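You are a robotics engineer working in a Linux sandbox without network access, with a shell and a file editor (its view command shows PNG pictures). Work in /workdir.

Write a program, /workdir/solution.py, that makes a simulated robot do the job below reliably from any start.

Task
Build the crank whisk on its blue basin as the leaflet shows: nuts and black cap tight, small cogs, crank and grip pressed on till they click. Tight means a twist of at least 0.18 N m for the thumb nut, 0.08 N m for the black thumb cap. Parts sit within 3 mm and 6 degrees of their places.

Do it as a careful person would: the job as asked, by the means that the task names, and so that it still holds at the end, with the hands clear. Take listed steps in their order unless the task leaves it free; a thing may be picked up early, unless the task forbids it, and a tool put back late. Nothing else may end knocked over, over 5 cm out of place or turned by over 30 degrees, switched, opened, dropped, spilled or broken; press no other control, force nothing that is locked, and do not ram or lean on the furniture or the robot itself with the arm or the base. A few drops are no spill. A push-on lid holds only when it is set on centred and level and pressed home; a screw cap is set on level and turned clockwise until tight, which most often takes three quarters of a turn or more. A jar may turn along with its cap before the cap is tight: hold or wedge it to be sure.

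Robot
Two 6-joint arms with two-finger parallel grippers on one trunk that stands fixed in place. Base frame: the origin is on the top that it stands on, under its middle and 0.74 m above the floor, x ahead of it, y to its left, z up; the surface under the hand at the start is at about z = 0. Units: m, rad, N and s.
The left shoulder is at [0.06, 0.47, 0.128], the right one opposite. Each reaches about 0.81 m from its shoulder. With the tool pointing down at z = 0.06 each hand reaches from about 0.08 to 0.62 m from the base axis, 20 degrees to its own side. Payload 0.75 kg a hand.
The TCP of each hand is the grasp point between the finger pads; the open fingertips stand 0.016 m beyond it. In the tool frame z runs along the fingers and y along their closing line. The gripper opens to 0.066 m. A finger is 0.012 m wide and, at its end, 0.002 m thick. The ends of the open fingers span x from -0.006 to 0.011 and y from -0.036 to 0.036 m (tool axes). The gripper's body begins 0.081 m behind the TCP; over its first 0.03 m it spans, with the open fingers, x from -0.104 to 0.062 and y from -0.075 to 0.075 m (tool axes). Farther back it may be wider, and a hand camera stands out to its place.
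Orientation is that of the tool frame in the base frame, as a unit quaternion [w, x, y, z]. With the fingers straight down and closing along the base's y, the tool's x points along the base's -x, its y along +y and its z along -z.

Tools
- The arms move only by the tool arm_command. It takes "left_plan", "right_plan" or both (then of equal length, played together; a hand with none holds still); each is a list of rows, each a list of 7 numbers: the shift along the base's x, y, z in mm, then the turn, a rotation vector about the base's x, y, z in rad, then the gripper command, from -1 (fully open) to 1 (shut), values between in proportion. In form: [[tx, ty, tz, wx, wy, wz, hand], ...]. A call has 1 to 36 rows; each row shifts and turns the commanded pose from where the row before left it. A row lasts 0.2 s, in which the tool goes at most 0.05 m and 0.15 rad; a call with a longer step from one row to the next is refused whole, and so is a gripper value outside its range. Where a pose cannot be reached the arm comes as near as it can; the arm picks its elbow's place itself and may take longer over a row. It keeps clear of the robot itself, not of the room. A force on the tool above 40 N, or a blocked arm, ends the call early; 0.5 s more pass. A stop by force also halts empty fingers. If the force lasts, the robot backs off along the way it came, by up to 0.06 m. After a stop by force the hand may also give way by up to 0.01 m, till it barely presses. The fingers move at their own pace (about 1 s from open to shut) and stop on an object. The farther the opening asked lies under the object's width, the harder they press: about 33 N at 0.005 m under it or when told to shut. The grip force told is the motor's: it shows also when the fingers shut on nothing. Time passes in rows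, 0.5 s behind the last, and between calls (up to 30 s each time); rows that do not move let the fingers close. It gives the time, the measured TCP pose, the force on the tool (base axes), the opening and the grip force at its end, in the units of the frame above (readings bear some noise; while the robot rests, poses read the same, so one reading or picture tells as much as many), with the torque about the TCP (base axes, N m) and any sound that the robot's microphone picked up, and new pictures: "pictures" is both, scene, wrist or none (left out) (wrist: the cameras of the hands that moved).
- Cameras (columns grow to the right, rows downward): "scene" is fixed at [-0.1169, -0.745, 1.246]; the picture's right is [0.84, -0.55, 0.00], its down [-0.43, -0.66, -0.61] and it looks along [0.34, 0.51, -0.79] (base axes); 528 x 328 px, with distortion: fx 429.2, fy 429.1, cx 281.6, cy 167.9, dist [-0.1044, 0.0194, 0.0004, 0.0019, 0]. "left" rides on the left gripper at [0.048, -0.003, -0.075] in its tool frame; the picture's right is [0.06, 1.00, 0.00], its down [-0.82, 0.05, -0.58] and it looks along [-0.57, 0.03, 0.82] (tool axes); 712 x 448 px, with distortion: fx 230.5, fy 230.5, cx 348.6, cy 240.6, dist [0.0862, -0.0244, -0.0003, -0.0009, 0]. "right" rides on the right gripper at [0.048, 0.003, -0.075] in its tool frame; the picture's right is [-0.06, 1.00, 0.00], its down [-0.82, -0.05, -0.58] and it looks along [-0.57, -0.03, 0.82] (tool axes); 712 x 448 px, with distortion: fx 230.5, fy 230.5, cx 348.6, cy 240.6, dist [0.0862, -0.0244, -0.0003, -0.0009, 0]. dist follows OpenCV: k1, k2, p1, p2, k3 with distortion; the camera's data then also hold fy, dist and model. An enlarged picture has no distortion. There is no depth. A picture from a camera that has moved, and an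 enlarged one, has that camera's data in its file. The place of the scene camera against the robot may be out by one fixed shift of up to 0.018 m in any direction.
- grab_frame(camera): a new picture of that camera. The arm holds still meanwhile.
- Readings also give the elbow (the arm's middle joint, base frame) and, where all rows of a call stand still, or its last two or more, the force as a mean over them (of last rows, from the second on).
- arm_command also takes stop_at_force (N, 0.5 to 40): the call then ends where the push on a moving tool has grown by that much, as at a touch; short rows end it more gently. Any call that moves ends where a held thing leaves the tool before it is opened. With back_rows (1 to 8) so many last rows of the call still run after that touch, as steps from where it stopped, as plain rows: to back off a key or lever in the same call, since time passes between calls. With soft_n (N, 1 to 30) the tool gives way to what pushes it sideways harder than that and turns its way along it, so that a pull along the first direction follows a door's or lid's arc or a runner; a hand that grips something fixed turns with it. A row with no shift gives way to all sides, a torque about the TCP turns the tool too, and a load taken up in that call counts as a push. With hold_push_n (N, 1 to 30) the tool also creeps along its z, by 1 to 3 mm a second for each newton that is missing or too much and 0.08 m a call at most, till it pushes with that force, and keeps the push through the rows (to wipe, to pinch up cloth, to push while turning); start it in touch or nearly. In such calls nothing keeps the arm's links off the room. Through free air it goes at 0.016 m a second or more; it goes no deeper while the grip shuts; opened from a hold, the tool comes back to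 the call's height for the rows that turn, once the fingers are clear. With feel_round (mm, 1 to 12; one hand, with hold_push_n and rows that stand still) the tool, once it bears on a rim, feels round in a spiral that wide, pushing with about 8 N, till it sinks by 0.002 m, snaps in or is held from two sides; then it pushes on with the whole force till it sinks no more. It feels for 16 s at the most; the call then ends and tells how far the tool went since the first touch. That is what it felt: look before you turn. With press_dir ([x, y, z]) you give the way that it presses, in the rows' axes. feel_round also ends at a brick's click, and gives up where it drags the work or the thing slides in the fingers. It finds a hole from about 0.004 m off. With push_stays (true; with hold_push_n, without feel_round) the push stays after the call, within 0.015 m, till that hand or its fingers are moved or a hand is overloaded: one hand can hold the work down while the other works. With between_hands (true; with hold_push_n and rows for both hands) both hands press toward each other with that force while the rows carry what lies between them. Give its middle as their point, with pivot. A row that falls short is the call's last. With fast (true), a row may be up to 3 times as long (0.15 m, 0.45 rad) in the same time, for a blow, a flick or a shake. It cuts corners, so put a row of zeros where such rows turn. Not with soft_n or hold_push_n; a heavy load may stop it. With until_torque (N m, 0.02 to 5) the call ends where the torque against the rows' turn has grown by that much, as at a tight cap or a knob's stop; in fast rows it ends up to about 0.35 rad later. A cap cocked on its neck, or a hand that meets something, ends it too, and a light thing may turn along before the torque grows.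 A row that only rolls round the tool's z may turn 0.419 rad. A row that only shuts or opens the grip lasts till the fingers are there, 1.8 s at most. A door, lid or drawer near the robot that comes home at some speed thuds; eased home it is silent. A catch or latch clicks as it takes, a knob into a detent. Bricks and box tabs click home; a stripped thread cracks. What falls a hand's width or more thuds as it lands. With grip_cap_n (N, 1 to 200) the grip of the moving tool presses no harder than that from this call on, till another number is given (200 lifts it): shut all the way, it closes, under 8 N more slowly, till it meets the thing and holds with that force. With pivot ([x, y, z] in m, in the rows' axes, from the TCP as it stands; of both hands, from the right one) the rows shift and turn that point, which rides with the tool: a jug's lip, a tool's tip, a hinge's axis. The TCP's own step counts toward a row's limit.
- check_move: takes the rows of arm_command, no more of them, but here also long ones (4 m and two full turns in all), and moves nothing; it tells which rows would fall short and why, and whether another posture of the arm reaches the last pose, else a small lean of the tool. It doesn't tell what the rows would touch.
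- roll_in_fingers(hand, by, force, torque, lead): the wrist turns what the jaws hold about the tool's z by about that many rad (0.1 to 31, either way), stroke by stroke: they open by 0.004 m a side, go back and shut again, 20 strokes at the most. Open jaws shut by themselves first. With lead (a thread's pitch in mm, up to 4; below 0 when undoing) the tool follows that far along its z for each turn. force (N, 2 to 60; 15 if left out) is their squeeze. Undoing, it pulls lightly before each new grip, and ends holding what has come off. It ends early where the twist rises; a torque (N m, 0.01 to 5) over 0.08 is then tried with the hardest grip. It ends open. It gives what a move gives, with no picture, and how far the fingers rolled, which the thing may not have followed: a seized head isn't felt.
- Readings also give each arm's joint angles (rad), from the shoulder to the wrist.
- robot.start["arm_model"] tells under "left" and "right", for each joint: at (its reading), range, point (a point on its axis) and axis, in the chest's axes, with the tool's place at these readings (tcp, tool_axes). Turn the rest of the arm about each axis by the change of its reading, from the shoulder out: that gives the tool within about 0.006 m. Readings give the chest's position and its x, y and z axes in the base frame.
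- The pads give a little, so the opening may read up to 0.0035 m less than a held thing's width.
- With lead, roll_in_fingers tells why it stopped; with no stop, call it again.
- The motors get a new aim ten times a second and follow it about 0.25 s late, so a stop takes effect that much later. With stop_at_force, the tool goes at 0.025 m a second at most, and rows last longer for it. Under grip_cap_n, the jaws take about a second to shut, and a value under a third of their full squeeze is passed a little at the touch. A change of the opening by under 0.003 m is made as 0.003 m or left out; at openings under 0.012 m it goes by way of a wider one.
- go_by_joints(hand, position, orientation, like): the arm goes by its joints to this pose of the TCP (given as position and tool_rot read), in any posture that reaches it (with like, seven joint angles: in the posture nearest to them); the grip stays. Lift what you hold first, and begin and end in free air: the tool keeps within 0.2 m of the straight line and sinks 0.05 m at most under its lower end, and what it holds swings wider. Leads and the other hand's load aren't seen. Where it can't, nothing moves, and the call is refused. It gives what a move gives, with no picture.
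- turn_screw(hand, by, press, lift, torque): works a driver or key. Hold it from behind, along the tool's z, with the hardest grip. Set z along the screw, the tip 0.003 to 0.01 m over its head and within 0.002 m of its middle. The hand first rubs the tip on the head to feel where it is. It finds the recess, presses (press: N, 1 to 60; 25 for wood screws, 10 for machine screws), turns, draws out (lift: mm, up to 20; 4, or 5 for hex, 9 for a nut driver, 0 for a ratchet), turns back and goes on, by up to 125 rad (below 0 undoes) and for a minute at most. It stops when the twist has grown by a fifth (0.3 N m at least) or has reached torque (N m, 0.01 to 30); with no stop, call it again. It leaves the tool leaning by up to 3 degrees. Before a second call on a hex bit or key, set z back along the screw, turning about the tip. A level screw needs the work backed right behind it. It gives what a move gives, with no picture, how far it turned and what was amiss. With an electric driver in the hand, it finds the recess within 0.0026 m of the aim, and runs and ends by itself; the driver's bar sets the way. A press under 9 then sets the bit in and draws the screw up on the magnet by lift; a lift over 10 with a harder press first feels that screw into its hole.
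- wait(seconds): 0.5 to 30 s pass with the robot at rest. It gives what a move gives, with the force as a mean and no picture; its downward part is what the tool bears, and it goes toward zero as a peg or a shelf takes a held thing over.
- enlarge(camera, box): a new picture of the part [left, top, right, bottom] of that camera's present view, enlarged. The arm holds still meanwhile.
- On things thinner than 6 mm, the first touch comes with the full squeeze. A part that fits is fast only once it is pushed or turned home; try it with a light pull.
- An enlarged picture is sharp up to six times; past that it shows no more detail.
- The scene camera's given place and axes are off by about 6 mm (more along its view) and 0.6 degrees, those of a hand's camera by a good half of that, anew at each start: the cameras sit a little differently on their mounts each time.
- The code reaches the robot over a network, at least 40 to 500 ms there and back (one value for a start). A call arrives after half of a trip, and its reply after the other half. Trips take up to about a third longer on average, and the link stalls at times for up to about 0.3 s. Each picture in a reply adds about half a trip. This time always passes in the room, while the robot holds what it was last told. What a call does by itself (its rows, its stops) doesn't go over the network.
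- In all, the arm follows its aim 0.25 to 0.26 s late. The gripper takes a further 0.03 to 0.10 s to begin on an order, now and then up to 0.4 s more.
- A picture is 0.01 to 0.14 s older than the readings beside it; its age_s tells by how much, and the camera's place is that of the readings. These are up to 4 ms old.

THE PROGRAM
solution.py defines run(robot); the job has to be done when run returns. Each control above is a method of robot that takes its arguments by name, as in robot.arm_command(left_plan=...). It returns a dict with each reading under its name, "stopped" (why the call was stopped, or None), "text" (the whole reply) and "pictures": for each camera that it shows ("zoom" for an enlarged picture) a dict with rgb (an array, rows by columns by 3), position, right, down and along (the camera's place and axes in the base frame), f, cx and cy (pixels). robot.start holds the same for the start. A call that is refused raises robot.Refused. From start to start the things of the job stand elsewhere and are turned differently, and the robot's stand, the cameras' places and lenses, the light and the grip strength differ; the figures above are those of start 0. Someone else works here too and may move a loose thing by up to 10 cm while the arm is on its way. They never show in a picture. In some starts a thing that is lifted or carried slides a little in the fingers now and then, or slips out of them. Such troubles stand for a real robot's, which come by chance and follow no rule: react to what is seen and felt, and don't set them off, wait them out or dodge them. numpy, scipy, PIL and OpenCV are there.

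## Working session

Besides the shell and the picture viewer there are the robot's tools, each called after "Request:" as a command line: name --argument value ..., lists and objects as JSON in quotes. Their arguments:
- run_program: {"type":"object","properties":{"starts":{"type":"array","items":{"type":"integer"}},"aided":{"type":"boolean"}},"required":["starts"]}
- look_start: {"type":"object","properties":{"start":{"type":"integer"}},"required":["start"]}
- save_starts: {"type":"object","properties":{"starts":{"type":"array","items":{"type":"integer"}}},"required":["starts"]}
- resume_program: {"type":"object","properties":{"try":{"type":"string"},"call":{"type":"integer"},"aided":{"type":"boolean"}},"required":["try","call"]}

Start 0 reads:
t: 0.0
left_position: [0.2611, 0.1281, 0.2994]
left_tool_rot: [-0.003, 0.0, 1.0, 0.005]
left_force: [-0.4, -0.7, 0.8]
left_wrist_torque: [0.03, 0.04, -0.03]
left_width: 0.066
left_grasp_force: 0.0
left_joint angles: [1.04, 0.178, 0.0, 1.101, 0.0, 1.874, 1.038]
left_elbow: [0.117, 0.3738, 0.4129]
right_position: [0.3297, -0.1306, 0.2523]
right_tool_rot: [-0.004, 0.0, 1.0, -0.005]
right_force: [-0.6, 0.1, 0.1]
right_wrist_torque: [-0.03, -0.01, -0.03]
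right_width: 0.066
right_grasp_force: 0.0
right_joint angles: [0.899, 0.283, 0.0, 1.112, 0.0, 1.759, 0.899]
right_elbow: [0.1481, -0.3599, 0.399]
chest position: [0.0001, -0.0001, 0.128]
chest axes: [[1.0, 0.0, 0.0], [0.0, 1.0, 0.0], [0.0, 0.0, 1.0]]
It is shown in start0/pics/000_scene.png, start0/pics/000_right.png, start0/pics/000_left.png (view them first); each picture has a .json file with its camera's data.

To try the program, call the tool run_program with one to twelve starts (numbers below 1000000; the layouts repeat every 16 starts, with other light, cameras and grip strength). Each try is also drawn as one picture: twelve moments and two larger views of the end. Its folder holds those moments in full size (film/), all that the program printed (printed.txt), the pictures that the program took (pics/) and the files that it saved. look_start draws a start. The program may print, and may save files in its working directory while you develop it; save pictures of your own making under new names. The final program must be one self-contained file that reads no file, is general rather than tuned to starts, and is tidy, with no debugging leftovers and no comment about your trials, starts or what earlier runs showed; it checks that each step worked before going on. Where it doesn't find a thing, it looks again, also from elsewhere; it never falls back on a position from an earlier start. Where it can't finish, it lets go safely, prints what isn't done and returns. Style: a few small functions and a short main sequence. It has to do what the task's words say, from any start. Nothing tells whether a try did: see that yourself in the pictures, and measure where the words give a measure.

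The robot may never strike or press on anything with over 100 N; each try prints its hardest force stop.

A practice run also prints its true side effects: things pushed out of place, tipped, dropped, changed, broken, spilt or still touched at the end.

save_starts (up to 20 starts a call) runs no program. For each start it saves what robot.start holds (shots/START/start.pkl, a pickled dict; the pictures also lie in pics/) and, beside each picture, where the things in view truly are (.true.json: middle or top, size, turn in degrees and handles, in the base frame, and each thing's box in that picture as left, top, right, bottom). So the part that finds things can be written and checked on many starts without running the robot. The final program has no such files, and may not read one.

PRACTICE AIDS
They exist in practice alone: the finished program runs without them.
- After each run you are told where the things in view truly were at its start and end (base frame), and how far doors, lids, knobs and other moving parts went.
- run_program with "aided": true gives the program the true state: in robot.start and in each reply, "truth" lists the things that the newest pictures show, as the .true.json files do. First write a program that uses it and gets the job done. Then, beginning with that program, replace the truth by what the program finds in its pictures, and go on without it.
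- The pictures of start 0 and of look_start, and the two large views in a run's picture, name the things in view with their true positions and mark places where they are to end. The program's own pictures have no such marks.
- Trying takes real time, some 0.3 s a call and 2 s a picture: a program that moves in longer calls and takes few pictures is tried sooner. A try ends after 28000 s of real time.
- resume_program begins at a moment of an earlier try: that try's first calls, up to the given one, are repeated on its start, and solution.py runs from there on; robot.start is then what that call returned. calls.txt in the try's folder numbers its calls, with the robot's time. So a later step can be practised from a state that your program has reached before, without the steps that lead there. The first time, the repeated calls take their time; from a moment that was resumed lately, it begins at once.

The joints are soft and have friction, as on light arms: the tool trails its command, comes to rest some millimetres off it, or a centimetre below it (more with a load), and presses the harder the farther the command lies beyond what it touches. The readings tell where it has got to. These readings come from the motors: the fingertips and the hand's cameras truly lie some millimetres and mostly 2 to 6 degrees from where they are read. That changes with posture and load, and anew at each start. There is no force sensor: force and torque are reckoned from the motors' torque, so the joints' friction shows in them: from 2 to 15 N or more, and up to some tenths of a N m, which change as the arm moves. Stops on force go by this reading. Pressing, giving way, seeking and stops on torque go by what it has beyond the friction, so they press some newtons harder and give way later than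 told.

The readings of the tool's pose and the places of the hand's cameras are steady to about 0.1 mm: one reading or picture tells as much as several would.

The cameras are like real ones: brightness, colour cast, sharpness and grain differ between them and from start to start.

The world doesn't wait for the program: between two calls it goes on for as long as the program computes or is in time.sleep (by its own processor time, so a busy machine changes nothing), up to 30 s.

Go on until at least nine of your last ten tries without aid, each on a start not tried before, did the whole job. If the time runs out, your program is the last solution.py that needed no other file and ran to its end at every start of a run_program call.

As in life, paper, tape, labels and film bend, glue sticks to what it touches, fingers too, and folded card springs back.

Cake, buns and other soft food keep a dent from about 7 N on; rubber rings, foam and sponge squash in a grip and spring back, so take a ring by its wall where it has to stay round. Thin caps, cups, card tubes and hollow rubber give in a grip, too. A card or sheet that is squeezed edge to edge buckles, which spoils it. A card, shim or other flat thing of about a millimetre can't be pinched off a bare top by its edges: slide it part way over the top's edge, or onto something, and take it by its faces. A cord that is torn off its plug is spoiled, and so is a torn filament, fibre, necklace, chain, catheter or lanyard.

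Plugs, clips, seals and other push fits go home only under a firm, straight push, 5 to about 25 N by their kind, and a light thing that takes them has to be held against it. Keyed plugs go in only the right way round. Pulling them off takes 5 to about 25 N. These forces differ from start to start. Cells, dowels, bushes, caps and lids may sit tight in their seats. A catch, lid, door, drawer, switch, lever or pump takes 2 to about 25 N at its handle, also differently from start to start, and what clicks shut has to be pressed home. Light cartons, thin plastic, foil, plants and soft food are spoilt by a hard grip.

```bash
cd /workdir; ls -laR . | head -50; cat start0/pics/*.json; nproc; free -g; python3 -V
```

```text
.:
total 16
drwxr-xr-x  4 agent agent 4096 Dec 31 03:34 .
drwxr-xr-x 22 root  root  4096 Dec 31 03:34 ..
drwxr-xr-x  2 agent agent 4096 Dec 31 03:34 pics
drwxr-xr-x  3 agent agent 4096 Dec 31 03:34 start0

./pics:
total 8
drwxr-xr-x 2 agent agent 4096 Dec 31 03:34 .
drwxr-xr-x 4 agent agent 4096 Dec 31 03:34 ..

./start0:
total 12
drwxr-xr-x 3 agent agent 4096 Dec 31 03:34 .
drwxr-xr-x 4 agent agent 4096 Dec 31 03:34 ..
drwxr-xr-x 2 agent agent 4096 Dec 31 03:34 pics

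./start0/pics:
total 1168
drwxr-xr-x 2 agent agent   4096 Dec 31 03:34 .
drwxr-xr-x 3 agent agent   4096 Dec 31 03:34 ..
-rw-r--r-- 1 agent agent    276 Jan  1  1970 000_left.json
-rw-r--r-- 1 agent agent 467752 Jan  1  1970 000_left.png
-rw-r--r-- 1 agent agent    281 Jan  1  1970 000_right.json
-rw-r--r-- 1 agent agent 452837 Jan  1  1970 000_right.png
-rw-r--r-- 1 agent agent    276 Jan  1  1970 000_scene.json
-rw-r--r-- 1 agent agent 249020 Jan  1  1970 000_scene.png
{"position": [0.2133, 0.1258, 0.3738], "right": [-0.0586, 0.9983, 0.01], "down": [0.8205, 0.0424, 0.5701], "along": [0.5687, 0.0416, -0.8215], "f": 230.5, "cx": 348.6, "cy": 240.6, "fy": 230.5, "dist": [0.0862, -0.0244, -0.0003, -0.0009, 0], "model": "radial", "age_s": 0.039}{"position": [0.2828, -0.1276, 0.3273], "right": [0.0604, 0.9981, -0.0116], "down": [0.8221, -0.0432, 0.5678], "along": [0.5662, -0.0438, -0.8231], "f": 230.5, "cx": 348.6, "cy": 240.6, "fy": 230.5, "dist": [0.0862, -0.0244, -0.0003, -0.0009, 0], "model": "radial", "age_s": 0.042}{"position": [-0.1169, -0.745, 1.246], "right": [0.8369, -0.5473, 0.0], "down": [-0.4325, -0.6614, -0.6128], "along": [0.3354, 0.5128, -0.7903], "f": 429.2, "cx": 281.6, "cy": 167.9, "fy": 429.1, "dist": [-0.1044, 0.0194, 0.0004, 0.0019, 0], "model": "radial", "age_s": 0.063}2
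               total        used        free      shared  buff/cache   available
Mem:               3           0           3           0           0           3
Swap:              0           0           0
Python 3.13.15
```

View /workdir/start0/pics/000_scene.png

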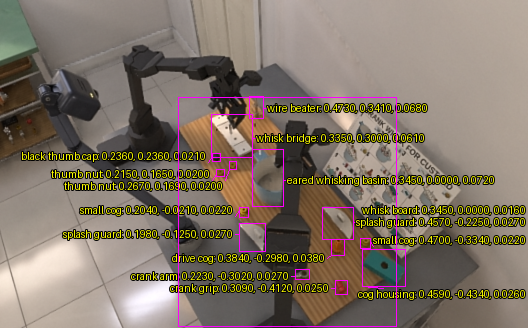

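View /workdir/start0/pics/000_right.png

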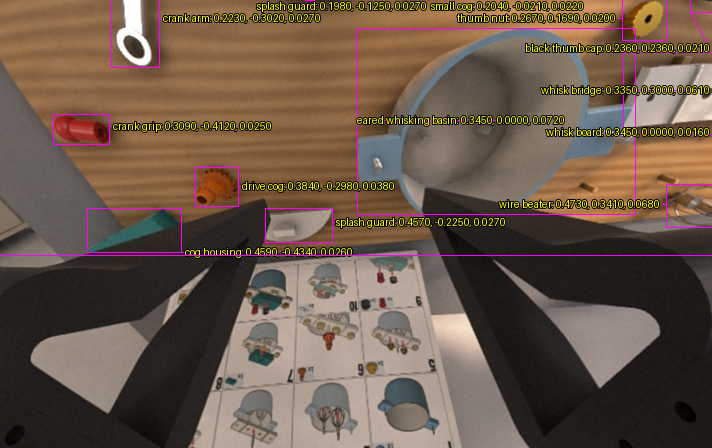

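View /workdir/start0/pics/000_left.png

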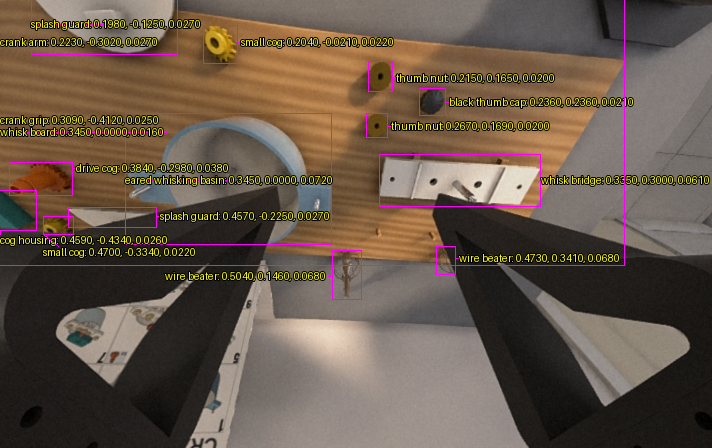

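Request:
save_starts --starts '[0,1,2,3,4,5,6,7,8,9,10,11,12,13,14,15]'

```text
shots/0: start.pkl, pics/000_scene.true.json, pics/000_right.true.json, pics/000_left.true.json
shots/1: start.pkl, pics/000_scene.true.json, pics/000_right.true.json, pics/000_left.true.json
shots/2: start.pkl, pics/000_scene.true.json, pics/000_right.true.json, pics/000_left.true.json
shots/3: start.pkl, pics/000_scene.true.json, pics/000_right.true.json, pics/000_left.true.json
shots/4: start.pkl, pics/000_scene.true.json, pics/000_right.true.json, pics/000_left.true.json
shots/5: start.pkl, pics/000_scene.true.json, pics/000_right.true.json, pics/000_left.true.json
shots/6: start.pkl, pics/000_scene.true.json, pics/000_right.true.json, pics/000_left.true.json
shots/7: start.pkl, pics/000_scene.true.json, pics/000_right.true.json, pics/000_left.true.json
shots/8: start.pkl, pics/000_scene.true.json, pics/000_right.true.json, pics/000_left.true.json
shots/9: start.pkl, pics/000_scene.true.json, pics/000_right.true.json, pics/000_left.true.json
shots/10: start.pkl, pics/000_scene.true.json, pics/000_right.true.json, pics/000_left.true.json
shots/11: start.pkl, pics/000_scene.true.json, pics/000_right.true.json, pics/000_left.true.json
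shots/12: start.pkl, pics/000_scene.true.json, pics/000_right.true.json, pics/000_left.true.json
shots/13: start.pkl, pics/000_scene.true.json, pics/000_right.true.json, pics/000_left.true.json
shots/14: start.pkl, pics/000_scene.true.json, pics/000_right.true.json, pics/000_left.true.json
shots/15: start.pkl, pics/000_scene.true.json, pics/000_right.true.json, pics/000_left.true.json
```

```bash
cd /workdir; python3 -c "
import json
d=json.load(open('shots/0/pics/000_scene.true.json'))
print(type(d))
for t in (d if isinstance(d,list) else d.items()): print(t)
"; python3 -c "
import pickle
d=pickle.load(open('shots/0/start.pkl','rb'))
for k,v in d.items():
    if k=='pictures': print({c:{a:(b.shape if hasattr(b,'shape') and b.size>10 else b) for a,b in p.items()} for c,p in v.items()})
    else: print(k,':',v)
"; pip list 2>/dev/null; which gcc g++ cc clang
```

```text
<class 'dict'>
('time_s', 0.0)
('things', [{'name': 'eared whisking basin', 'centre': [0.345, 0.0, 0.072], 'size': [0.226, 0.156, 0.12], 'yaw': -90.0, 'tilt': 0, 'foot_top_z': [0.012, 0.132], 'box': [252, 149, 283, 206]}, {'name': 'whisk bridge', 'centre': [0.335, 0.3, 0.061], 'size': [0.224, 0.056, 0.074], 'yaw': -90.0, 'tilt': 0, 'foot_top_z': [0.024, 0.098], 'box': [211, 114, 252, 157]}, {'name': 'wire beater', 'centre': [0.504, 0.146, 0.068], 'size': [0.056, 0.056, 0.112], 'yaw': 80.0, 'tilt': 0, 'foot_top_z': [0.012, 0.124]}, {'name': 'wire beater', 'centre': [0.473, 0.341, 0.068], 'size': [0.056, 0.056, 0.112], 'yaw': 51.0, 'tilt': 0, 'foot_top_z': [0.012, 0.124], 'box': [249, 96, 263, 118]}, {'name': 'splash guard', 'centre': [0.457, -0.225, 0.027], 'size': [0.147, 0.05, 0.029], 'yaw': -90.0, 'tilt': 0, 'foot_top_z': [0.012, 0.041], 'box': [322, 207, 353, 239]}, {'name': 'splash guard', 'centre':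 [0.198, -0.125, 0.027], 'size': [0.147, 0.05, 0.029], 'yaw': -83.0, 'tilt': 0, 'foot_top_z': [0.012, 0.041], 'box': [239, 223, 265, 251]}, {'name': 'drive cog', 'centre': [0.384, -0.298, 0.038], 'size': [0.038, 0.038, 0.052], 'yaw': -108.0, 'tilt': 0, 'foot_top_z': [0.012, 0.064], 'box': [331, 239, 344, 255]}, {'name': 'cog housing', 'centre': [0.459, -0.434, 0.026], 'size': [0.116, 0.056, 0.028], 'yaw': 110.0, 'tilt': 0, 'foot_top_z': [0.012, 0.04], 'box': [362, 249, 405, 286]}, {'name': 'small cog', 'centre': [0.204, -0.021, 0.022], 'size': [0.026, 0.026, 0.02], 'yaw': -89.0, 'tilt': 0, 'foot_top_z': [0.012, 0.032], 'box': [239, 207, 248, 217]}, {'name': 'thumb nut', 'centre': [0.267, 0.169, 0.02], 'size': [0.028, 0.028, 0.016], 'yaw': -70.0, 'tilt': 0, 'foot_top_z': [0.012, 0.028], 'box': [229, 161, 236, 169]}, {'name': 'small cog', 'centre': [0.47, -0.334, 0.022], 'size': [0.026, 0.026, 0.02], 'yaw': 143.0, 'tilt': 0, 'foot_top_z': [0.012, 0.032], 'box': [360, 238, 370, 248]}, {'name': 'thumb nut', 'centre': [0.215, 0.165, 0.02], 'size': [0.028, 0.028, 0.016], 'yaw': -175.0, 'tilt': 0, 'foot_top_z': [0.012, 0.028], 'box': [216, 169, 224, 176]}, {'name': 'crank arm', 'centre': [0.223, -0.302, 0.027], 'size': [0.078, 0.028, 0.03], 'yaw': 152.0, 'tilt': 0, 'foot_top_z': [0.012, 0.042], 'box': [295, 269, 309, 279]}, {'name': 'black thumb cap', 'centre': [0.236, 0.236, 0.021], 'size': [0.027, 0.027, 0.018], 'yaw': -98.0, 'tilt': 0, 'foot_top_z': [0.012, 0.03], 'box': [212, 153, 220, 161]}, {'name': 'crank grip', 'centre': [0.309, -0.412, 0.025], 'size': [0.027, 0.027, 0.036], 'yaw': 77.0, 'tilt': 85, 'foot_top_z': [0.01, 0.04], 'box': [335, 280, 347, 294]}, {'name': 'whisk board', 'centre': [0.345, 0.0, 0.016], 'size': [0.92, 0.33, 0.032], 'yaw': -90.0, 'tilt': 0, 'foot_top_z':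 [0.0, 0.032], 'box': [178, 97, 396, 326]}])
stopped : None
text : t: 0.0
left_position: [0.2611, 0.1281, 0.2994]
left_tool_rot: [-0.003, 0.0, 1.0, 0.005]
left_force: [-0.4, -0.7, 0.8]
left_wrist_torque: [0.03, 0.04, -0.03]
left_width: 0.066
left_grasp_force: 0.0
left_joint angles: [1.04, 0.178, 0.0, 1.101, 0.0, 1.874, 1.038]
left_elbow: [0.117, 0.3738, 0.4129]
right_position: [0.3297, -0.1306, 0.2523]
right_tool_rot: [-0.004, 0.0, 1.0, -0.005]
right_force: [-0.6, 0.1, 0.1]
right_wrist_torque: [-0.03, -0.01, -0.03]
right_width: 0.066
right_grasp_force: 0.0
right_joint angles: [0.899, 0.283, 0.0, 1.112, 0.0, 1.759, 0.899]
right_elbow: [0.1481, -0.3599, 0.399]
chest position: [0.0001, -0.0001, 0.128]
chest axes: [[1.0, 0.0, 0.0], [0.0, 1.0, 0.0], [0.0, 0.0, 1.0]]
t : 0.0
left_position : [0.2611, 0.1281, 0.2994]
left_tool_rot : [-0.003, 0.0, 1.0, 0.005]
left_force : [-0.4, -0.7, 0.8]
left_wrist_torque : [0.03, 0.04, -0.03]
left_width : 0.066
left_grasp_force : 0.0
left_joint angles : [1.04, 0.178, 0.0, 1.101, 0.0, 1.874, 1.038]
left_elbow : [0.117, 0.3738, 0.4129]
right_position : [0.3297, -0.1306, 0.2523]
right_tool_rot : [-0.004, 0.0, 1.0, -0.005]
right_force : [-0.6, 0.1, 0.1]
right_wrist_torque : [-0.03, -0.01, -0.03]
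right_width : 0.066
right_grasp_force : 0.0
right_joint angles : [0.899, 0.283, 0.0, 1.112, 0.0, 1.759, 0.899]
right_elbow : [0.1481, -0.3599, 0.399]
chest position : [0.0001, -0.0001, 0.128]
chest axes : [[1.0, 0.0, 0.0], [0.0, 1.0, 0.0], [0.0, 0.0, 1.0]]
{'scene': {'position': array([-0.1169, -0.745 ,  1.246 ]), 'right': array([ 0.8369, -0.5473,  0.    ]), 'down': array([-0.4325, -0.6614, -0.6128]), 'along': array([ 0.3354,  0.5128, -0.7903]), 'f': 429.2, 'cx': 281.6, 'cy': 167.9, 'fy': 429.1, 'dist': array([-0.1044,  0.0194,  0.0004,  0.0019,  0.    ]), 'model': 'radial', 'age_s': 0.063, 'rgb': (328, 528, 3)}, 'right': {'position': array([ 0.2828, -0.1276,  0.3273]), 'right': array([ 0.0604,  0.9981, -0.0116]), 'down': array([ 0.8221, -0.0432,  0.5678]), 'along': array([ 0.5662, -0.0438, -0.8231]), 'f': 230.5, 'cx': 348.6, 'cy': 240.6, 'fy': 230.5, 'dist': array([ 0.0862, -0.0244, -0.0003, -0.0009,  0.    ]), 'model': 'radial', 'age_s': 0.042, 'rgb': (448, 712, 3)}, 'left': {'position': array([0.2133, 0.1258, 0.3738]), 'right': array([-0.0586,  0.9983,  0.01  ]), 'down': array([0.8205, 0.0424, 0.5701]), 'along': array([ 0.5687,  0.0416, -0.8215]), 'f': 230.5, 'cx': 348.6, 'cy': 240.6, 'fy': 230.5, 'dist': array([ 0.0862, -0.0244, -0.0003, -0.0009,  0.    ]), 'model': 'radial', 'age_s': 0.039, 'rgb': (448, 712, 3)}}
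arm_model : {'left': {'at': [1.03987, 0.17785, 0.0, 1.10078, -0.00017, 1.87483, 1.03865], 'range': [[-3.05433, 3.05433], [-1.81514, 1.22173], [0.0, 0.0], [0.03491, 3.10669], [-3.05433, 3.05433], [-1.8326, 2.19911], [-3.05433, 3.05433]], 'point': [[0.06, 0.47, -0.048], [0.06, 0.47, 0.0], [0.06, 0.47, 0.0], [0.1165, 0.3737, 0.2848], [0.2135, 0.2086, 0.3424], [0.262, 0.126, 0.3712], [0.2614, 0.1271, 0.2665]], 'axis': [[0.0, 0.0, -1.0], [0.8623, 0.5063, 0.0], [0.0, 0.0, 0.0], [0.8623, 0.5063, 0.0], [-0.4849, 0.8257, -0.2882], [0.8623, 0.5064, 0.0002], [0.0058, -0.0102, 0.9999]], 'slides': [False, False, False, False, False, False, False], 'tcp': [0.2609, 0.128, 0.1715], 'tool_axes': [[-1.0, 0.0003, 0.005], [0.0003, 0.9999, 0.0102], [-0.005, 0.0102, -0.9999]]}, 'right': {'at': [0.89937, 0.28274, 0.0, 1.11195, 0.00052, 1.76016, 0.89832], 'range': [[-3.05433, 3.05433], [-1.81514, 1.22173], [0.0, 0.0], [0.03491, 3.10669], [-3.05433, 3.05433], [-1.8326, 2.19911], [-3.05433, 3.05433]], 'point': [[0.06, -0.47, -0.048], [0.06, -0.47, 0.0], [0.06, -0.47, 0.0], [0.1477, -0.3597, 0.2715], [0.2701, -0.2055, 0.3065], [0.3314, -0.1284, 0.324], [0.3305, -0.1295, 0.2193]], 'axis': [[0.0, 0.0, 1.0], [-0.783, 0.6221, 0.0], [0.0, 0.0, 0.0], [-0.783, 0.6221, 0.0], [0.6125, 0.7709, 0.175], [-0.783, 0.622, 0.0005], [-0.0087, -0.0101, -0.9999]], 'slides': [False, False, False, False, False, False, False], 'tcp': [0.3297, -0.1304, 0.1243], 'tool_axes': [[-1.0, -0.0004, 0.0079], [-0.0005, 0.9999, -0.0101], [-0.0079, -0.0101, -0.9999]]}}which: no gcc in (/usr/local/sbin:/usr/local/bin:/usr/sbin:/usr/bin:/sbin:/bin)
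which: no g++ in (/usr/local/sbin:/usr/local/bin:/usr/sbin:/usr/bin:/sbin:/bin)
which: no cc in (/usr/local/sbin:/usr/local/bin:/usr/sbin:/usr/bin:/sbin:/bin)
which: no clang in (/usr/local/sbin:/usr/local/bin:/usr/sbin:/usr/bin:/sbin:/bin)
```

```bash
cd /workdir; python3 -c "
import json,collections
D=collections.defaultdict(list)
for s in range(16):
    d=json.load(open(f'shots/{s}/pics/000_scene.true.json'))
    for t in d['things']:
        D[t['name']].append((s,t['centre'],t['yaw'],t['tilt'],t['size']))
for k,v in D.items():
    print(k, set(tuple(x[4]) for x in v))
    print('  ',' '.join(f'{x[0]}:({x[1][0]*1000:.0f},{x[1][1]*1000:.0f},{x[1][2]*1000:.0f})y{x[2]:.0f}'+(f't{x[3]}' if x[3] else '') for x in v))
"
python3 -c "
from PIL import Image
ims=[Image.open(f'/workdir/shots/{s}/pics/000_scene.png') for s in range(16)]
W=Image.new('RGB',(528*3,328*3))
for i,im in enumerate(ims[:9]): W.paste(im,((i%3)*528,(i//3)*328))
W.save('/tmp/m.png')
"; python3 -c "import cv2,scipy,numpy;print(cv2.__version__,scipy.__version__,numpy.__version__)"; python3 -c "import matplotlib"; python3 -c "import numba";python3 -c "import torch"; python3 -c "import mujoco"
```

```text
eared whisking basin {(0.226, 0.156, 0.12)}
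   0:(345,0,72)y-90 1:(345,0,72)y-90 2:(345,50,72)y-90 3:(345,0,72)y-90 4:(345,0,72)y-90 5:(345,0,72)y-90 6:(345,0,72)y-90 7:(345,-50,72)y-90 8:(345,0,72)y-90 9:(347,-13,72)y-90 10:(345,0,72)y-90 11:(345,0,72)y-90 12:(345,-50,72)y-90 13:(345,-50,72)y-90 14:(344,-4,72)y-90 15:(340,-4,72)y-91
whisk bridge {(0.224, 0.056, 0.074)}
   0:(335,300,61)y-90 1:(335,300,61)y-90 2:(335,350,61)y-90 3:(335,300,61)y-90 4:(335,300,61)y-90 5:(335,300,61)y-90 6:(335,300,61)y-90 7:(335,250,61)y-90 8:(335,300,61)y-90 9:(336,286,61)y-90 10:(335,300,61)y-90 11:(335,300,61)y-90 12:(335,250,61)y-90 13:(335,250,61)y-90 14:(333,296,61)y-90 15:(334,296,61)y-91
wire beater {(0.056, 0.056, 0.112)}
   0:(504,146,68)y80 0:(473,341,68)y51 1:(480,186,68)y29 1:(422,367,68)y119 2:(470,219,68)y6 2:(492,338,68)y-115 3:(468,190,68)y-53 3:(60,279,22)y-111t98 4:(480,208,68)y-153 4:(487,342,68)y-55 5:(488,65,68)y-14 5:(469,394,68)y-90 6:(502,123,68)y37 6:(417,390,68)y62 7:(478,159,68)y37 7:(184,149,68)y-2 8:(493,21,68)y142 8:(445,377,68)y-23 9:(480,149,68)y-43 9:(478,277,68)y150 10:(488,139,68)y-26 10:(601,281,22)y70t98 11:(508,133,68)y120 11:(419,278,68)y-122 12:(440,150,68)y-90 12:(260,144,68)y-97 13:(480,33,68)y-112 13:(458,205,68)y-79 14:(611,27,22)y92t98 14:(422,273,68)y87 15:(500,142,68)y-58 15:(468,267,68)y88
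splash guard {(0.147, 0.05, 0.029)}
   0:(457,-225,27)y-90 0:(198,-125,27)y-83 1:(457,-225,27)y-90 1:(367,-225,27)y-90 2:(457,-175,27)y-90 2:(264,-215,27)y-65 3:(457,-225,27)y-90 3:(367,-225,27)y-90 4:(426,-268,27)y100 4:(191,-214,27)y-104 5:(457,-225,27)y-90 5:(378,-252,27)y94 6:(457,-225,27)y-90 6:(346,-253,27)y-95 7:(426,-304,27)y-4 7:(240,-514,26)y25t15 8:(464,-265,27)y80 8:(367,-225,27)y-90 9:(459,-238,27)y-90 9:(375,-283,27)y101 10:(457,-225,27)y-90 10:(367,-225,27)y-90 11:(457,-225,27)y-90 11:(367,-225,27)y-90 12:(457,-275,27)y-90 12:(367,-275,27)y-90 13:(457,-275,27)y-90 13:(367,-275,27)y-90 14:(456,-229,27)y-90 14:(366,-229,27)y-90 15:(449,-230,27)y-91 15:(359,-229,27)y-91
drive cog {(0.038, 0.038, 0.052)}
   0:(384,-298,38)y-108 1:(221,-240,38)y47 2:(263,-429,32)y-6t25 3:(273,-480,32)y-87t24 4:(338,-237,38)y146 5:(274,-279,38)y118 6:(403,-484,31)y-39t20 7:(189,-209,38)y-177 8:(293,-158,38)y-9 9:(279,-332,38)y-63 10:(197,-171,38)y-103 11:(239,-160,38)y132 12:(301,-352,38)y-5 13:(199,-289,38)y-93 14:(183,-98,38)y104 15:(280,-353,38)y-134
cog housing {(0.116, 0.056, 0.028)}
   0:(459,-434,26)y110 1:(455,-390,26)y-90 2:(414,-330,26)y58 3:(443,-435,26)y-69 4:(441,-474,23)y7t15 5:(284,-431,26)y-120 6:(359,-394,26)y12 7:(455,-440,26)y-90 8:(462,-474,24)y-85t9 9:(333,-445,26)y154 10:(253,-241,26)y-173 11:(303,-390,26)y68 12:(311,-497,26)y158 13:(448,-402,26)y169 14:(444,-417,26)y-76 15:(418,-378,26)y34
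small cog {(0.026, 0.026, 0.02)}
   0:(204,-21,22)y-89 0:(470,-334,22)y143 1:(168,69,16)y101t37 1:(200,20,22)y-44 2:(326,-343,22)y148 2:(218,11,22)y-70 3:(184,-241,22)y116 3:(231,-121,22)y86 4:(192,-17,22)y-162 4:(395,-158,22)y-128 5:(203,77,22)y-60 5:(453,-474,10)y-29 6:(232,15,22)y140 6:(491,-378,22)y-169 7:(299,-197,22)y151 7:(169,-317,16)y-164t37 8:(154,-219,13)y90t90 8:(207,-263,22)y162 9:(234,-44,22)y178 9:(483,-396,22)y-121 10:(431,-349,22)y-38 10:(220,-356,22)y-128 11:(239,-15,22)y-180 11:(191,-24,22)y15 12:(217,-93,22)y-50 13:(254,-524,10)y171 13:(184,-100,22)y-22 14:(151,149,12)y-73t108 14:(216,-482,13)y0t90 15:(184,-249,22)y179 15:(163,-81,16)y-50t44
thumb nut {(0.028, 0.028, 0.016)}
   0:(267,169,20)y-70 0:(215,165,20)y-175 1:(409,164,20)y-129 1:(214,146,20)y127 2:(166,249,8)y165 2:(259,438,20)y59 3:(183,-51,20)y-139 3:(417,356,20)y2 4:(310,-145,20)y4 4:(273,249,20)y59 5:(184,136,20)y-35 5:(184,327,20)y113 6:(192,82,20)y-151 6:(425,210,20)y-42 7:(519,250,12)y104t56 7:(220,367,20)y-123 8:(183,371,20)y-151 8:(216,232,20)y-136 9:(167,-35,13)y88t90 9:(233,408,20)y-180 10:(202,286,20)y52 10:(189,32,20)y76 11:(223,77,20)y79 11:(193,188,20)y57 12:(154,-3,13)y-80t90 12:(452,263,20)y-16 13:(196,151,20)y33 13:(202,242,20)y-172 14:(163,337,13)y77t90 14:(186,213,20)y-126 15:(429,361,20)y44 15:(198,80,20)y173
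crank arm {(0.078, 0.028, 0.03)}
   0:(223,-302,27)y152 1:(281,-349,27)y-164 2:(162,-112,19)y88t27 3:(349,-433,27)y-61 4:(321,-319,27)y115 5:(192,-246,27)y118 6:(200,-218,27)y135 7:(304,-321,27)y-65 8:(372,-413,27)y-140 9:(210,-239,27)y79 10:(407,-447,27)y11 11:(183,-240,27)y-97 12:(322,-408,27)y-177 13:(347,-488,27)y6 14:(218,-341,27)y-137 15:(282,-186,27)y-52
black thumb cap {(0.027, 0.027, 0.018)}
   0:(236,236,21)y-98 1:(250,423,21)y-78 2:(410,389,21)y-67 3:(215,386,21)y-36 4:(233,55,21)y-47 5:(533,277,13)y98t85 6:(209,429,21)y-58 7:(403,328,21)y-110 8:(185,286,21)y-109 9:(187,272,21)y-81 10:(234,397,21)y-172 11:(314,158,21)y-67 12:(256,356,21)y65 13:(216,-50,21)y-88 14:(265,137,21)y172 15:(247,409,21)y-49
crank grip {(0.027, 0.027, 0.036)}
   0:(309,-412,25)y77t85 1:(290,-425,24)y-16t85 2:(232,-365,24)y-82t85 3:(289,-349,24)y84t85 4:(228,-334,24)y90t85 5:(198,-129,25)y-52t85 6:(293,-279,24)y-20t85 7:(313,-419,24)y-62t83 8:(291,-433,24)y-57t85 9:(231,-157,24)y-105t85 10:(315,-375,24)y-173t83 11:(397,-415,25)y21t85 12:(169,-206,19)y167t55 13:(516,-562,12)y-96t85 14:(339,-362,24)y142t85 15:(382,-540,12)y118t85
whisk board {(0.92, 0.33, 0.032)}
   0:(345,0,16)y-90 1:(345,0,16)y-90 2:(345,50,16)y-90 4:(345,0,16)y-90 5:(345,0,16)y-90 6:(345,0,16)y-90 7:(345,-50,16)y-90 8:(345,0,16)y-90 9:(347,-13,16)y-90 10:(345,0,16)y-90 11:(345,0,16)y-90 12:(345,-50,16)y-90 13:(345,-50,16)y-90 14:(344,-4,16)y-90 15:(340,-4,16)y-91
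whisk leaflet {(0.42, 0.193, 0.265)}
   3:(625,-270,133)y-90 12:(630,-336,133)y-89
4.12.0 1.16.1 2.3.5Traceback (most recent call last):
  File "<string>", line 1, in <module>
    import matplotlib
ModuleNotFoundError: No module named 'matplotlib'
Traceback (most recent call last):
  File "<string>", line 1, in <module>
    import numba
ModuleNotFoundError: No module named 'numba'
Traceback (most recent call last):
  File "<string>", line 1, in <module>
    import torch
ModuleNotFoundError: No module named 'torch'
```

View /tmp/m.png

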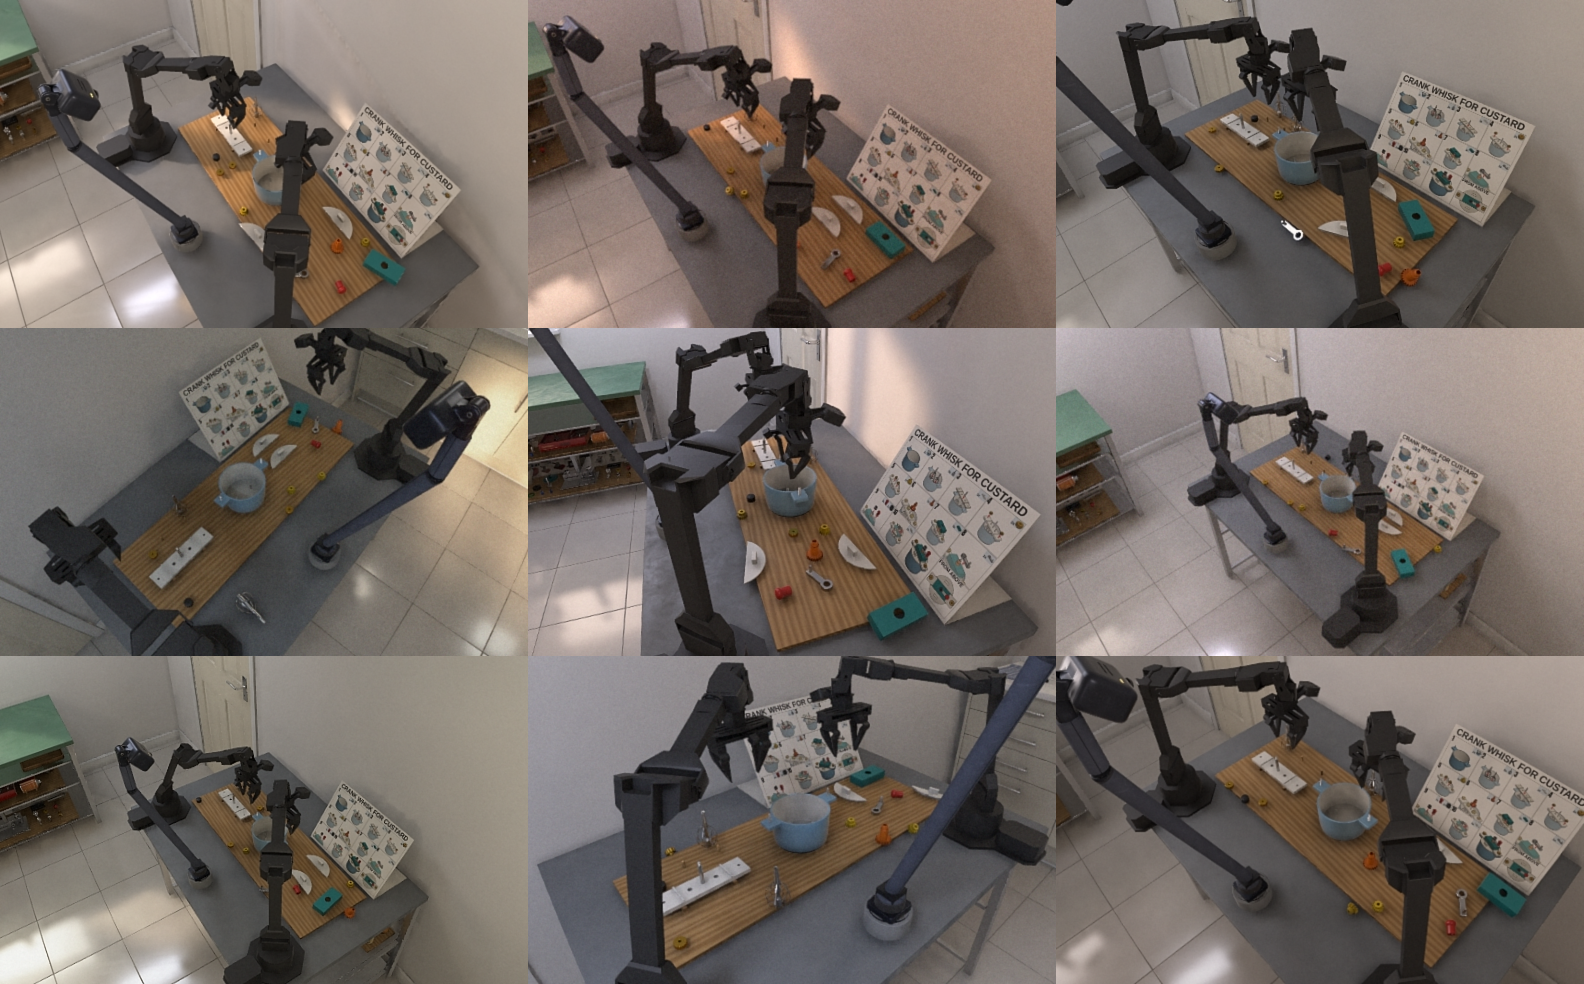

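```bash
cd /workdir; cat > solution.py <<'EOF'
import numpy as np, time
from PIL import Image
def run(robot):
    t=time.time()
    r=robot.enlarge(camera="scene", box=[315,65,485,230])
    print(time.time()-t, {k:(v.shape if k=='rgb' else v) for k,v in r['pictures']['zoom'].items()})
    print(r['text'])
    for b in ([320,70,410,160],[390,80,480,170],[315,130,405,220],[370,140,460,230]):
        r=robot.enlarge(camera="scene", box=b)
        print(r['pictures']['zoom']['rgb'].shape, r.get('t'))
    print([m for m in dir(robot) if not m.startswith('_')])
EOF
```

```text
(no output)
```

Request:
run_program --starts '[2]' --aided true

```text
start 2: the program ran to its end; ended at 2 s after 5 calls; force stops 0; side effects: none; picture: runs/002_start2/film.png
truly, at the start (base frame, m): eared whisking basin middle [0.345, 0.05, 0.072], turned -90.0 degrees; whisk bridge middle [0.335, 0.35, 0.061], turned -90.0 degrees; wire beater middle [0.47, 0.219, 0.068], turned 6.0 degrees; wire beater middle [0.492, 0.338, 0.068], turned -115.0 degrees; splash guard middle [0.457, -0.175, 0.027], turned -90.0 degrees; splash guard middle [0.264, -0.215, 0.027], turned -65.0 degrees; drive cog middle [0.263, -0.429, 0.032], turned -6.0 degrees; cog housing middle [0.414, -0.33, 0.026], turned 58.0 degrees; small cog middle [0.326, -0.343, 0.022], turned 148.0 degrees; thumb nut middle [0.166, 0.249, 0.008], turned 165.0 degrees; small cog middle [0.218, 0.011, 0.022], turned -70.0 degrees; thumb nut middle [0.259, 0.438, 0.02], turned 59.0 degrees; crank arm middle [0.162, -0.112, 0.019], turned 88.0 degrees; black thumb cap middle [0.41, 0.389, 0.021], turned -67.0 degrees; crank grip middle [0.232, -0.365, 0.024], turned -82.0 degrees; whisk board middle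 [0.345, 0.05, 0.016], turned -90.0 degrees
truly, at the end (base frame, m): eared whisking basin middle [0.345, 0.05, 0.072], turned -90.0 degrees; whisk bridge middle [0.335, 0.35, 0.061], turned -90.0 degrees; wire beater middle [0.47, 0.219, 0.068], turned 6.0 degrees; wire beater middle [0.492, 0.338, 0.068], turned -115.0 degrees; splash guard middle [0.457, -0.175, 0.027], turned -90.0 degrees; splash guard middle [0.264, -0.215, 0.027], turned -65.0 degrees; drive cog middle [0.263, -0.429, 0.032], turned -6.0 degrees; cog housing middle [0.414, -0.33, 0.026], turned 58.0 degrees; small cog middle [0.326, -0.343, 0.022], turned 148.0 degrees; thumb nut middle [0.166, 0.249, 0.008], turned 165.0 degrees; small cog middle [0.218, 0.011, 0.022], turned -70.0 degrees; thumb nut middle [0.259, 0.438, 0.02], turned 59.0 degrees; crank arm middle [0.162, -0.112, 0.019], turned 88.0 degrees; black thumb cap middle [0.41, 0.389, 0.021], turned -67.0 degrees; crank grip middle [0.232, -0.365, 0.024], turned -82.0 degrees; whisk board middle [0.345, 0.05, 0.016], turned -90.0 degrees
0.5071208477020264 {'position': array([-0.1995, -0.6345,  0.7901]), 'right': array([ 0.6924, -0.7215,  0.    ]), 'down': array([-0.4698, -0.4509, -0.7589]), 'along': array([ 0.5475,  0.5255, -0.6512]), 'f': 717.1, 'cx': 29.3, 'cy': 205.2, 'age_s': 0.033, 'rgb': (328, 528, 3)}
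1.92 times; it has an f, cx and cy of its own
(328, 528, 3) None
(328, 528, 3) None
(328, 528, 3) None
(328, 528, 3) None
['Refused', 'start']
```

```bash
cd /workdir; ls -R runs/002_start2; cat runs/002_start2/calls.txt; pip list 2>/dev/null; python3 -m pip list 2>/dev/null; ls $(python3 -c "import numpy,os;print(os.path.dirname(os.path.dirname(numpy.__file__)))"); python3 -c "
from PIL import Image
import glob
fs=sorted(glob.glob('runs/002_start2/pics/*zoom.png'))
print(fs)
W=Image.new('RGB',(528*2,328*2))
for i,f in enumerate(fs[1:5]): W.paste(Image.open(f),((i%2)*528,(i//2)*328))
W=W.resize((1584,984),Image.LANCZOS);W.save('/tmp/m.png')
"
```

```text
runs/002_start2:
calls.txt
film
film.png
pics
printed.txt
solution.py

runs/002_start2/film:
00_0s.png
01_0s.png
02_0s.png
03_0s.png
04_0s.png
05_0s.png
06_2s.png
07_2s.png
08_2s.png
09_2s.png
10_2s.png
11_2s.png

runs/002_start2/pics:
000_left.json
000_left.png
000_right.json
000_right.png
000_scene.json
000_scene.png
001_zoom.json
001_zoom.png
002_zoom.json
002_zoom.png
003_zoom.json
003_zoom.png
004_zoom.json
004_zoom.png
005_zoom.json
005_zoom.png
1 0.2 s enlarge
2 0.7 s enlarge
3 1.1 s enlarge
4 1.6 s enlarge
5 2.1 s enlarge
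OpenGL
PIL
__pycache__
absl
absl_py-2.2.2.dist-info
etils
etils-1.12.0.dist-info
fsspec
fsspec-2024.12.0.dist-info
glfw
glfw-2.10.0.dist-info
importlib_resources
importlib_resources-6.4.4.dist-info
mujoco
mujoco-3.10.0.dist-info
mujoco.libs
numpy
numpy-2.3.5.dist-info
numpy.libs
pillow-12.3.0.dist-info
pillow.libs
pyopengl-3.1.10.dist-info
scipy
scipy-1.16.1.dist-info
scipy.libs
typing_extensions-4.15.0.dist-info
typing_extensions.py
zipp
zipp-3.21.0.dist-info
['runs/002_start2/pics/001_zoom.png', 'runs/002_start2/pics/002_zoom.png', 'runs/002_start2/pics/003_zoom.png', 'runs/002_start2/pics/004_zoom.png', 'runs/002_start2/pics/005_zoom.png']
```

View /tmp/m.png

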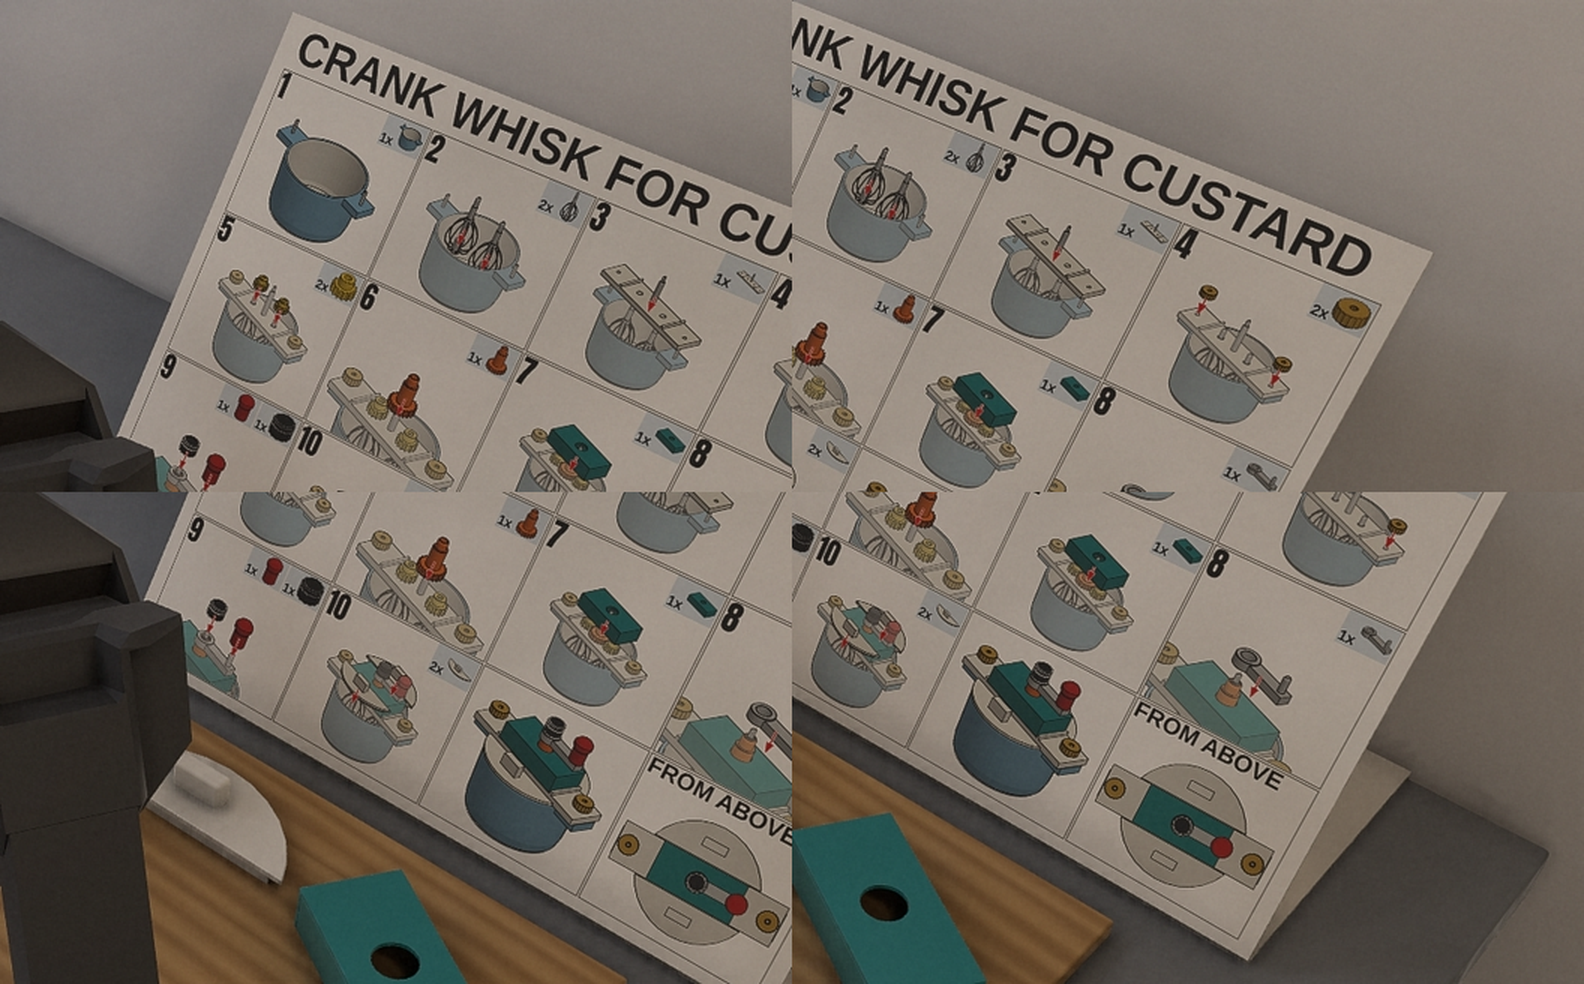

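Request:
look_start --start 2

```text
t: 0.0
left_position: [0.3121, 0.1685, 0.2536]
left_tool_rot: [-0.003, 0.0, 1.0, 0.003]
left_force: [0.1, 0.0, 0.5]
left_wrist_torque: [0.04, 0.03, 0.0]
left_width: 0.0659
left_grasp_force: 0.1
left_joint angles: [0.874, 0.127, 0.0, 1.326, 0.0, 1.698, 0.874]
left_elbow: [0.1219, 0.396, 0.418]
right_position: [0.2825, -0.0669, 0.2872]
right_tool_rot: [-0.004, -0.001, 1.0, -0.006]
right_force: [0.0, 1.7, 1.4]
right_wrist_torque: [-0.01, -0.02, -0.01]
right_width: 0.0659
right_grasp_force: 0.1
right_joint angles: [1.066, 0.461, 0.0, 0.712, 0.0, 1.984, 1.065]
right_elbow: [0.1501, -0.306, 0.3701]
chest position: [-0.0002, 0.0001, 0.128]
chest axes: [[1.0, 0.0, 0.0], [0.0, 1.0, 0.0], [0.0, 0.0, 1.0]]
pictures: runs/003_start2/pics/000_scene.png, runs/003_start2/pics/000_right.png, runs/003_start2/pics/000_left.png
```

```bash
cd /workdir; cat > solution.py <<'EOF'
import numpy as np, time, os, sys
from PIL import Image
from scipy.spatial.transform import Rotation as Rot
def run(robot):
    print(os.getcwd(), sys.version, os.listdir('.'), sys.path, os.cpu_count())
    print(robot.start.keys())
    print(robot.start['truth'])
    s=robot.start
    p=np.array(s['right_position'])
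    tgt=np.array([0.42,-0.22,0.27])
    d=(tgt-p)*1000
    n=10
    rows=[[*(d/n),0,-0.05,0,-1] for i in range(n)]+[[0,0,0,0,0,0,-1]]*2
    r=robot.arm_command(right_plan=rows,pictures='both')
    print(r['text'])
    print(r.keys())
EOF
```

```text
(no output)
```

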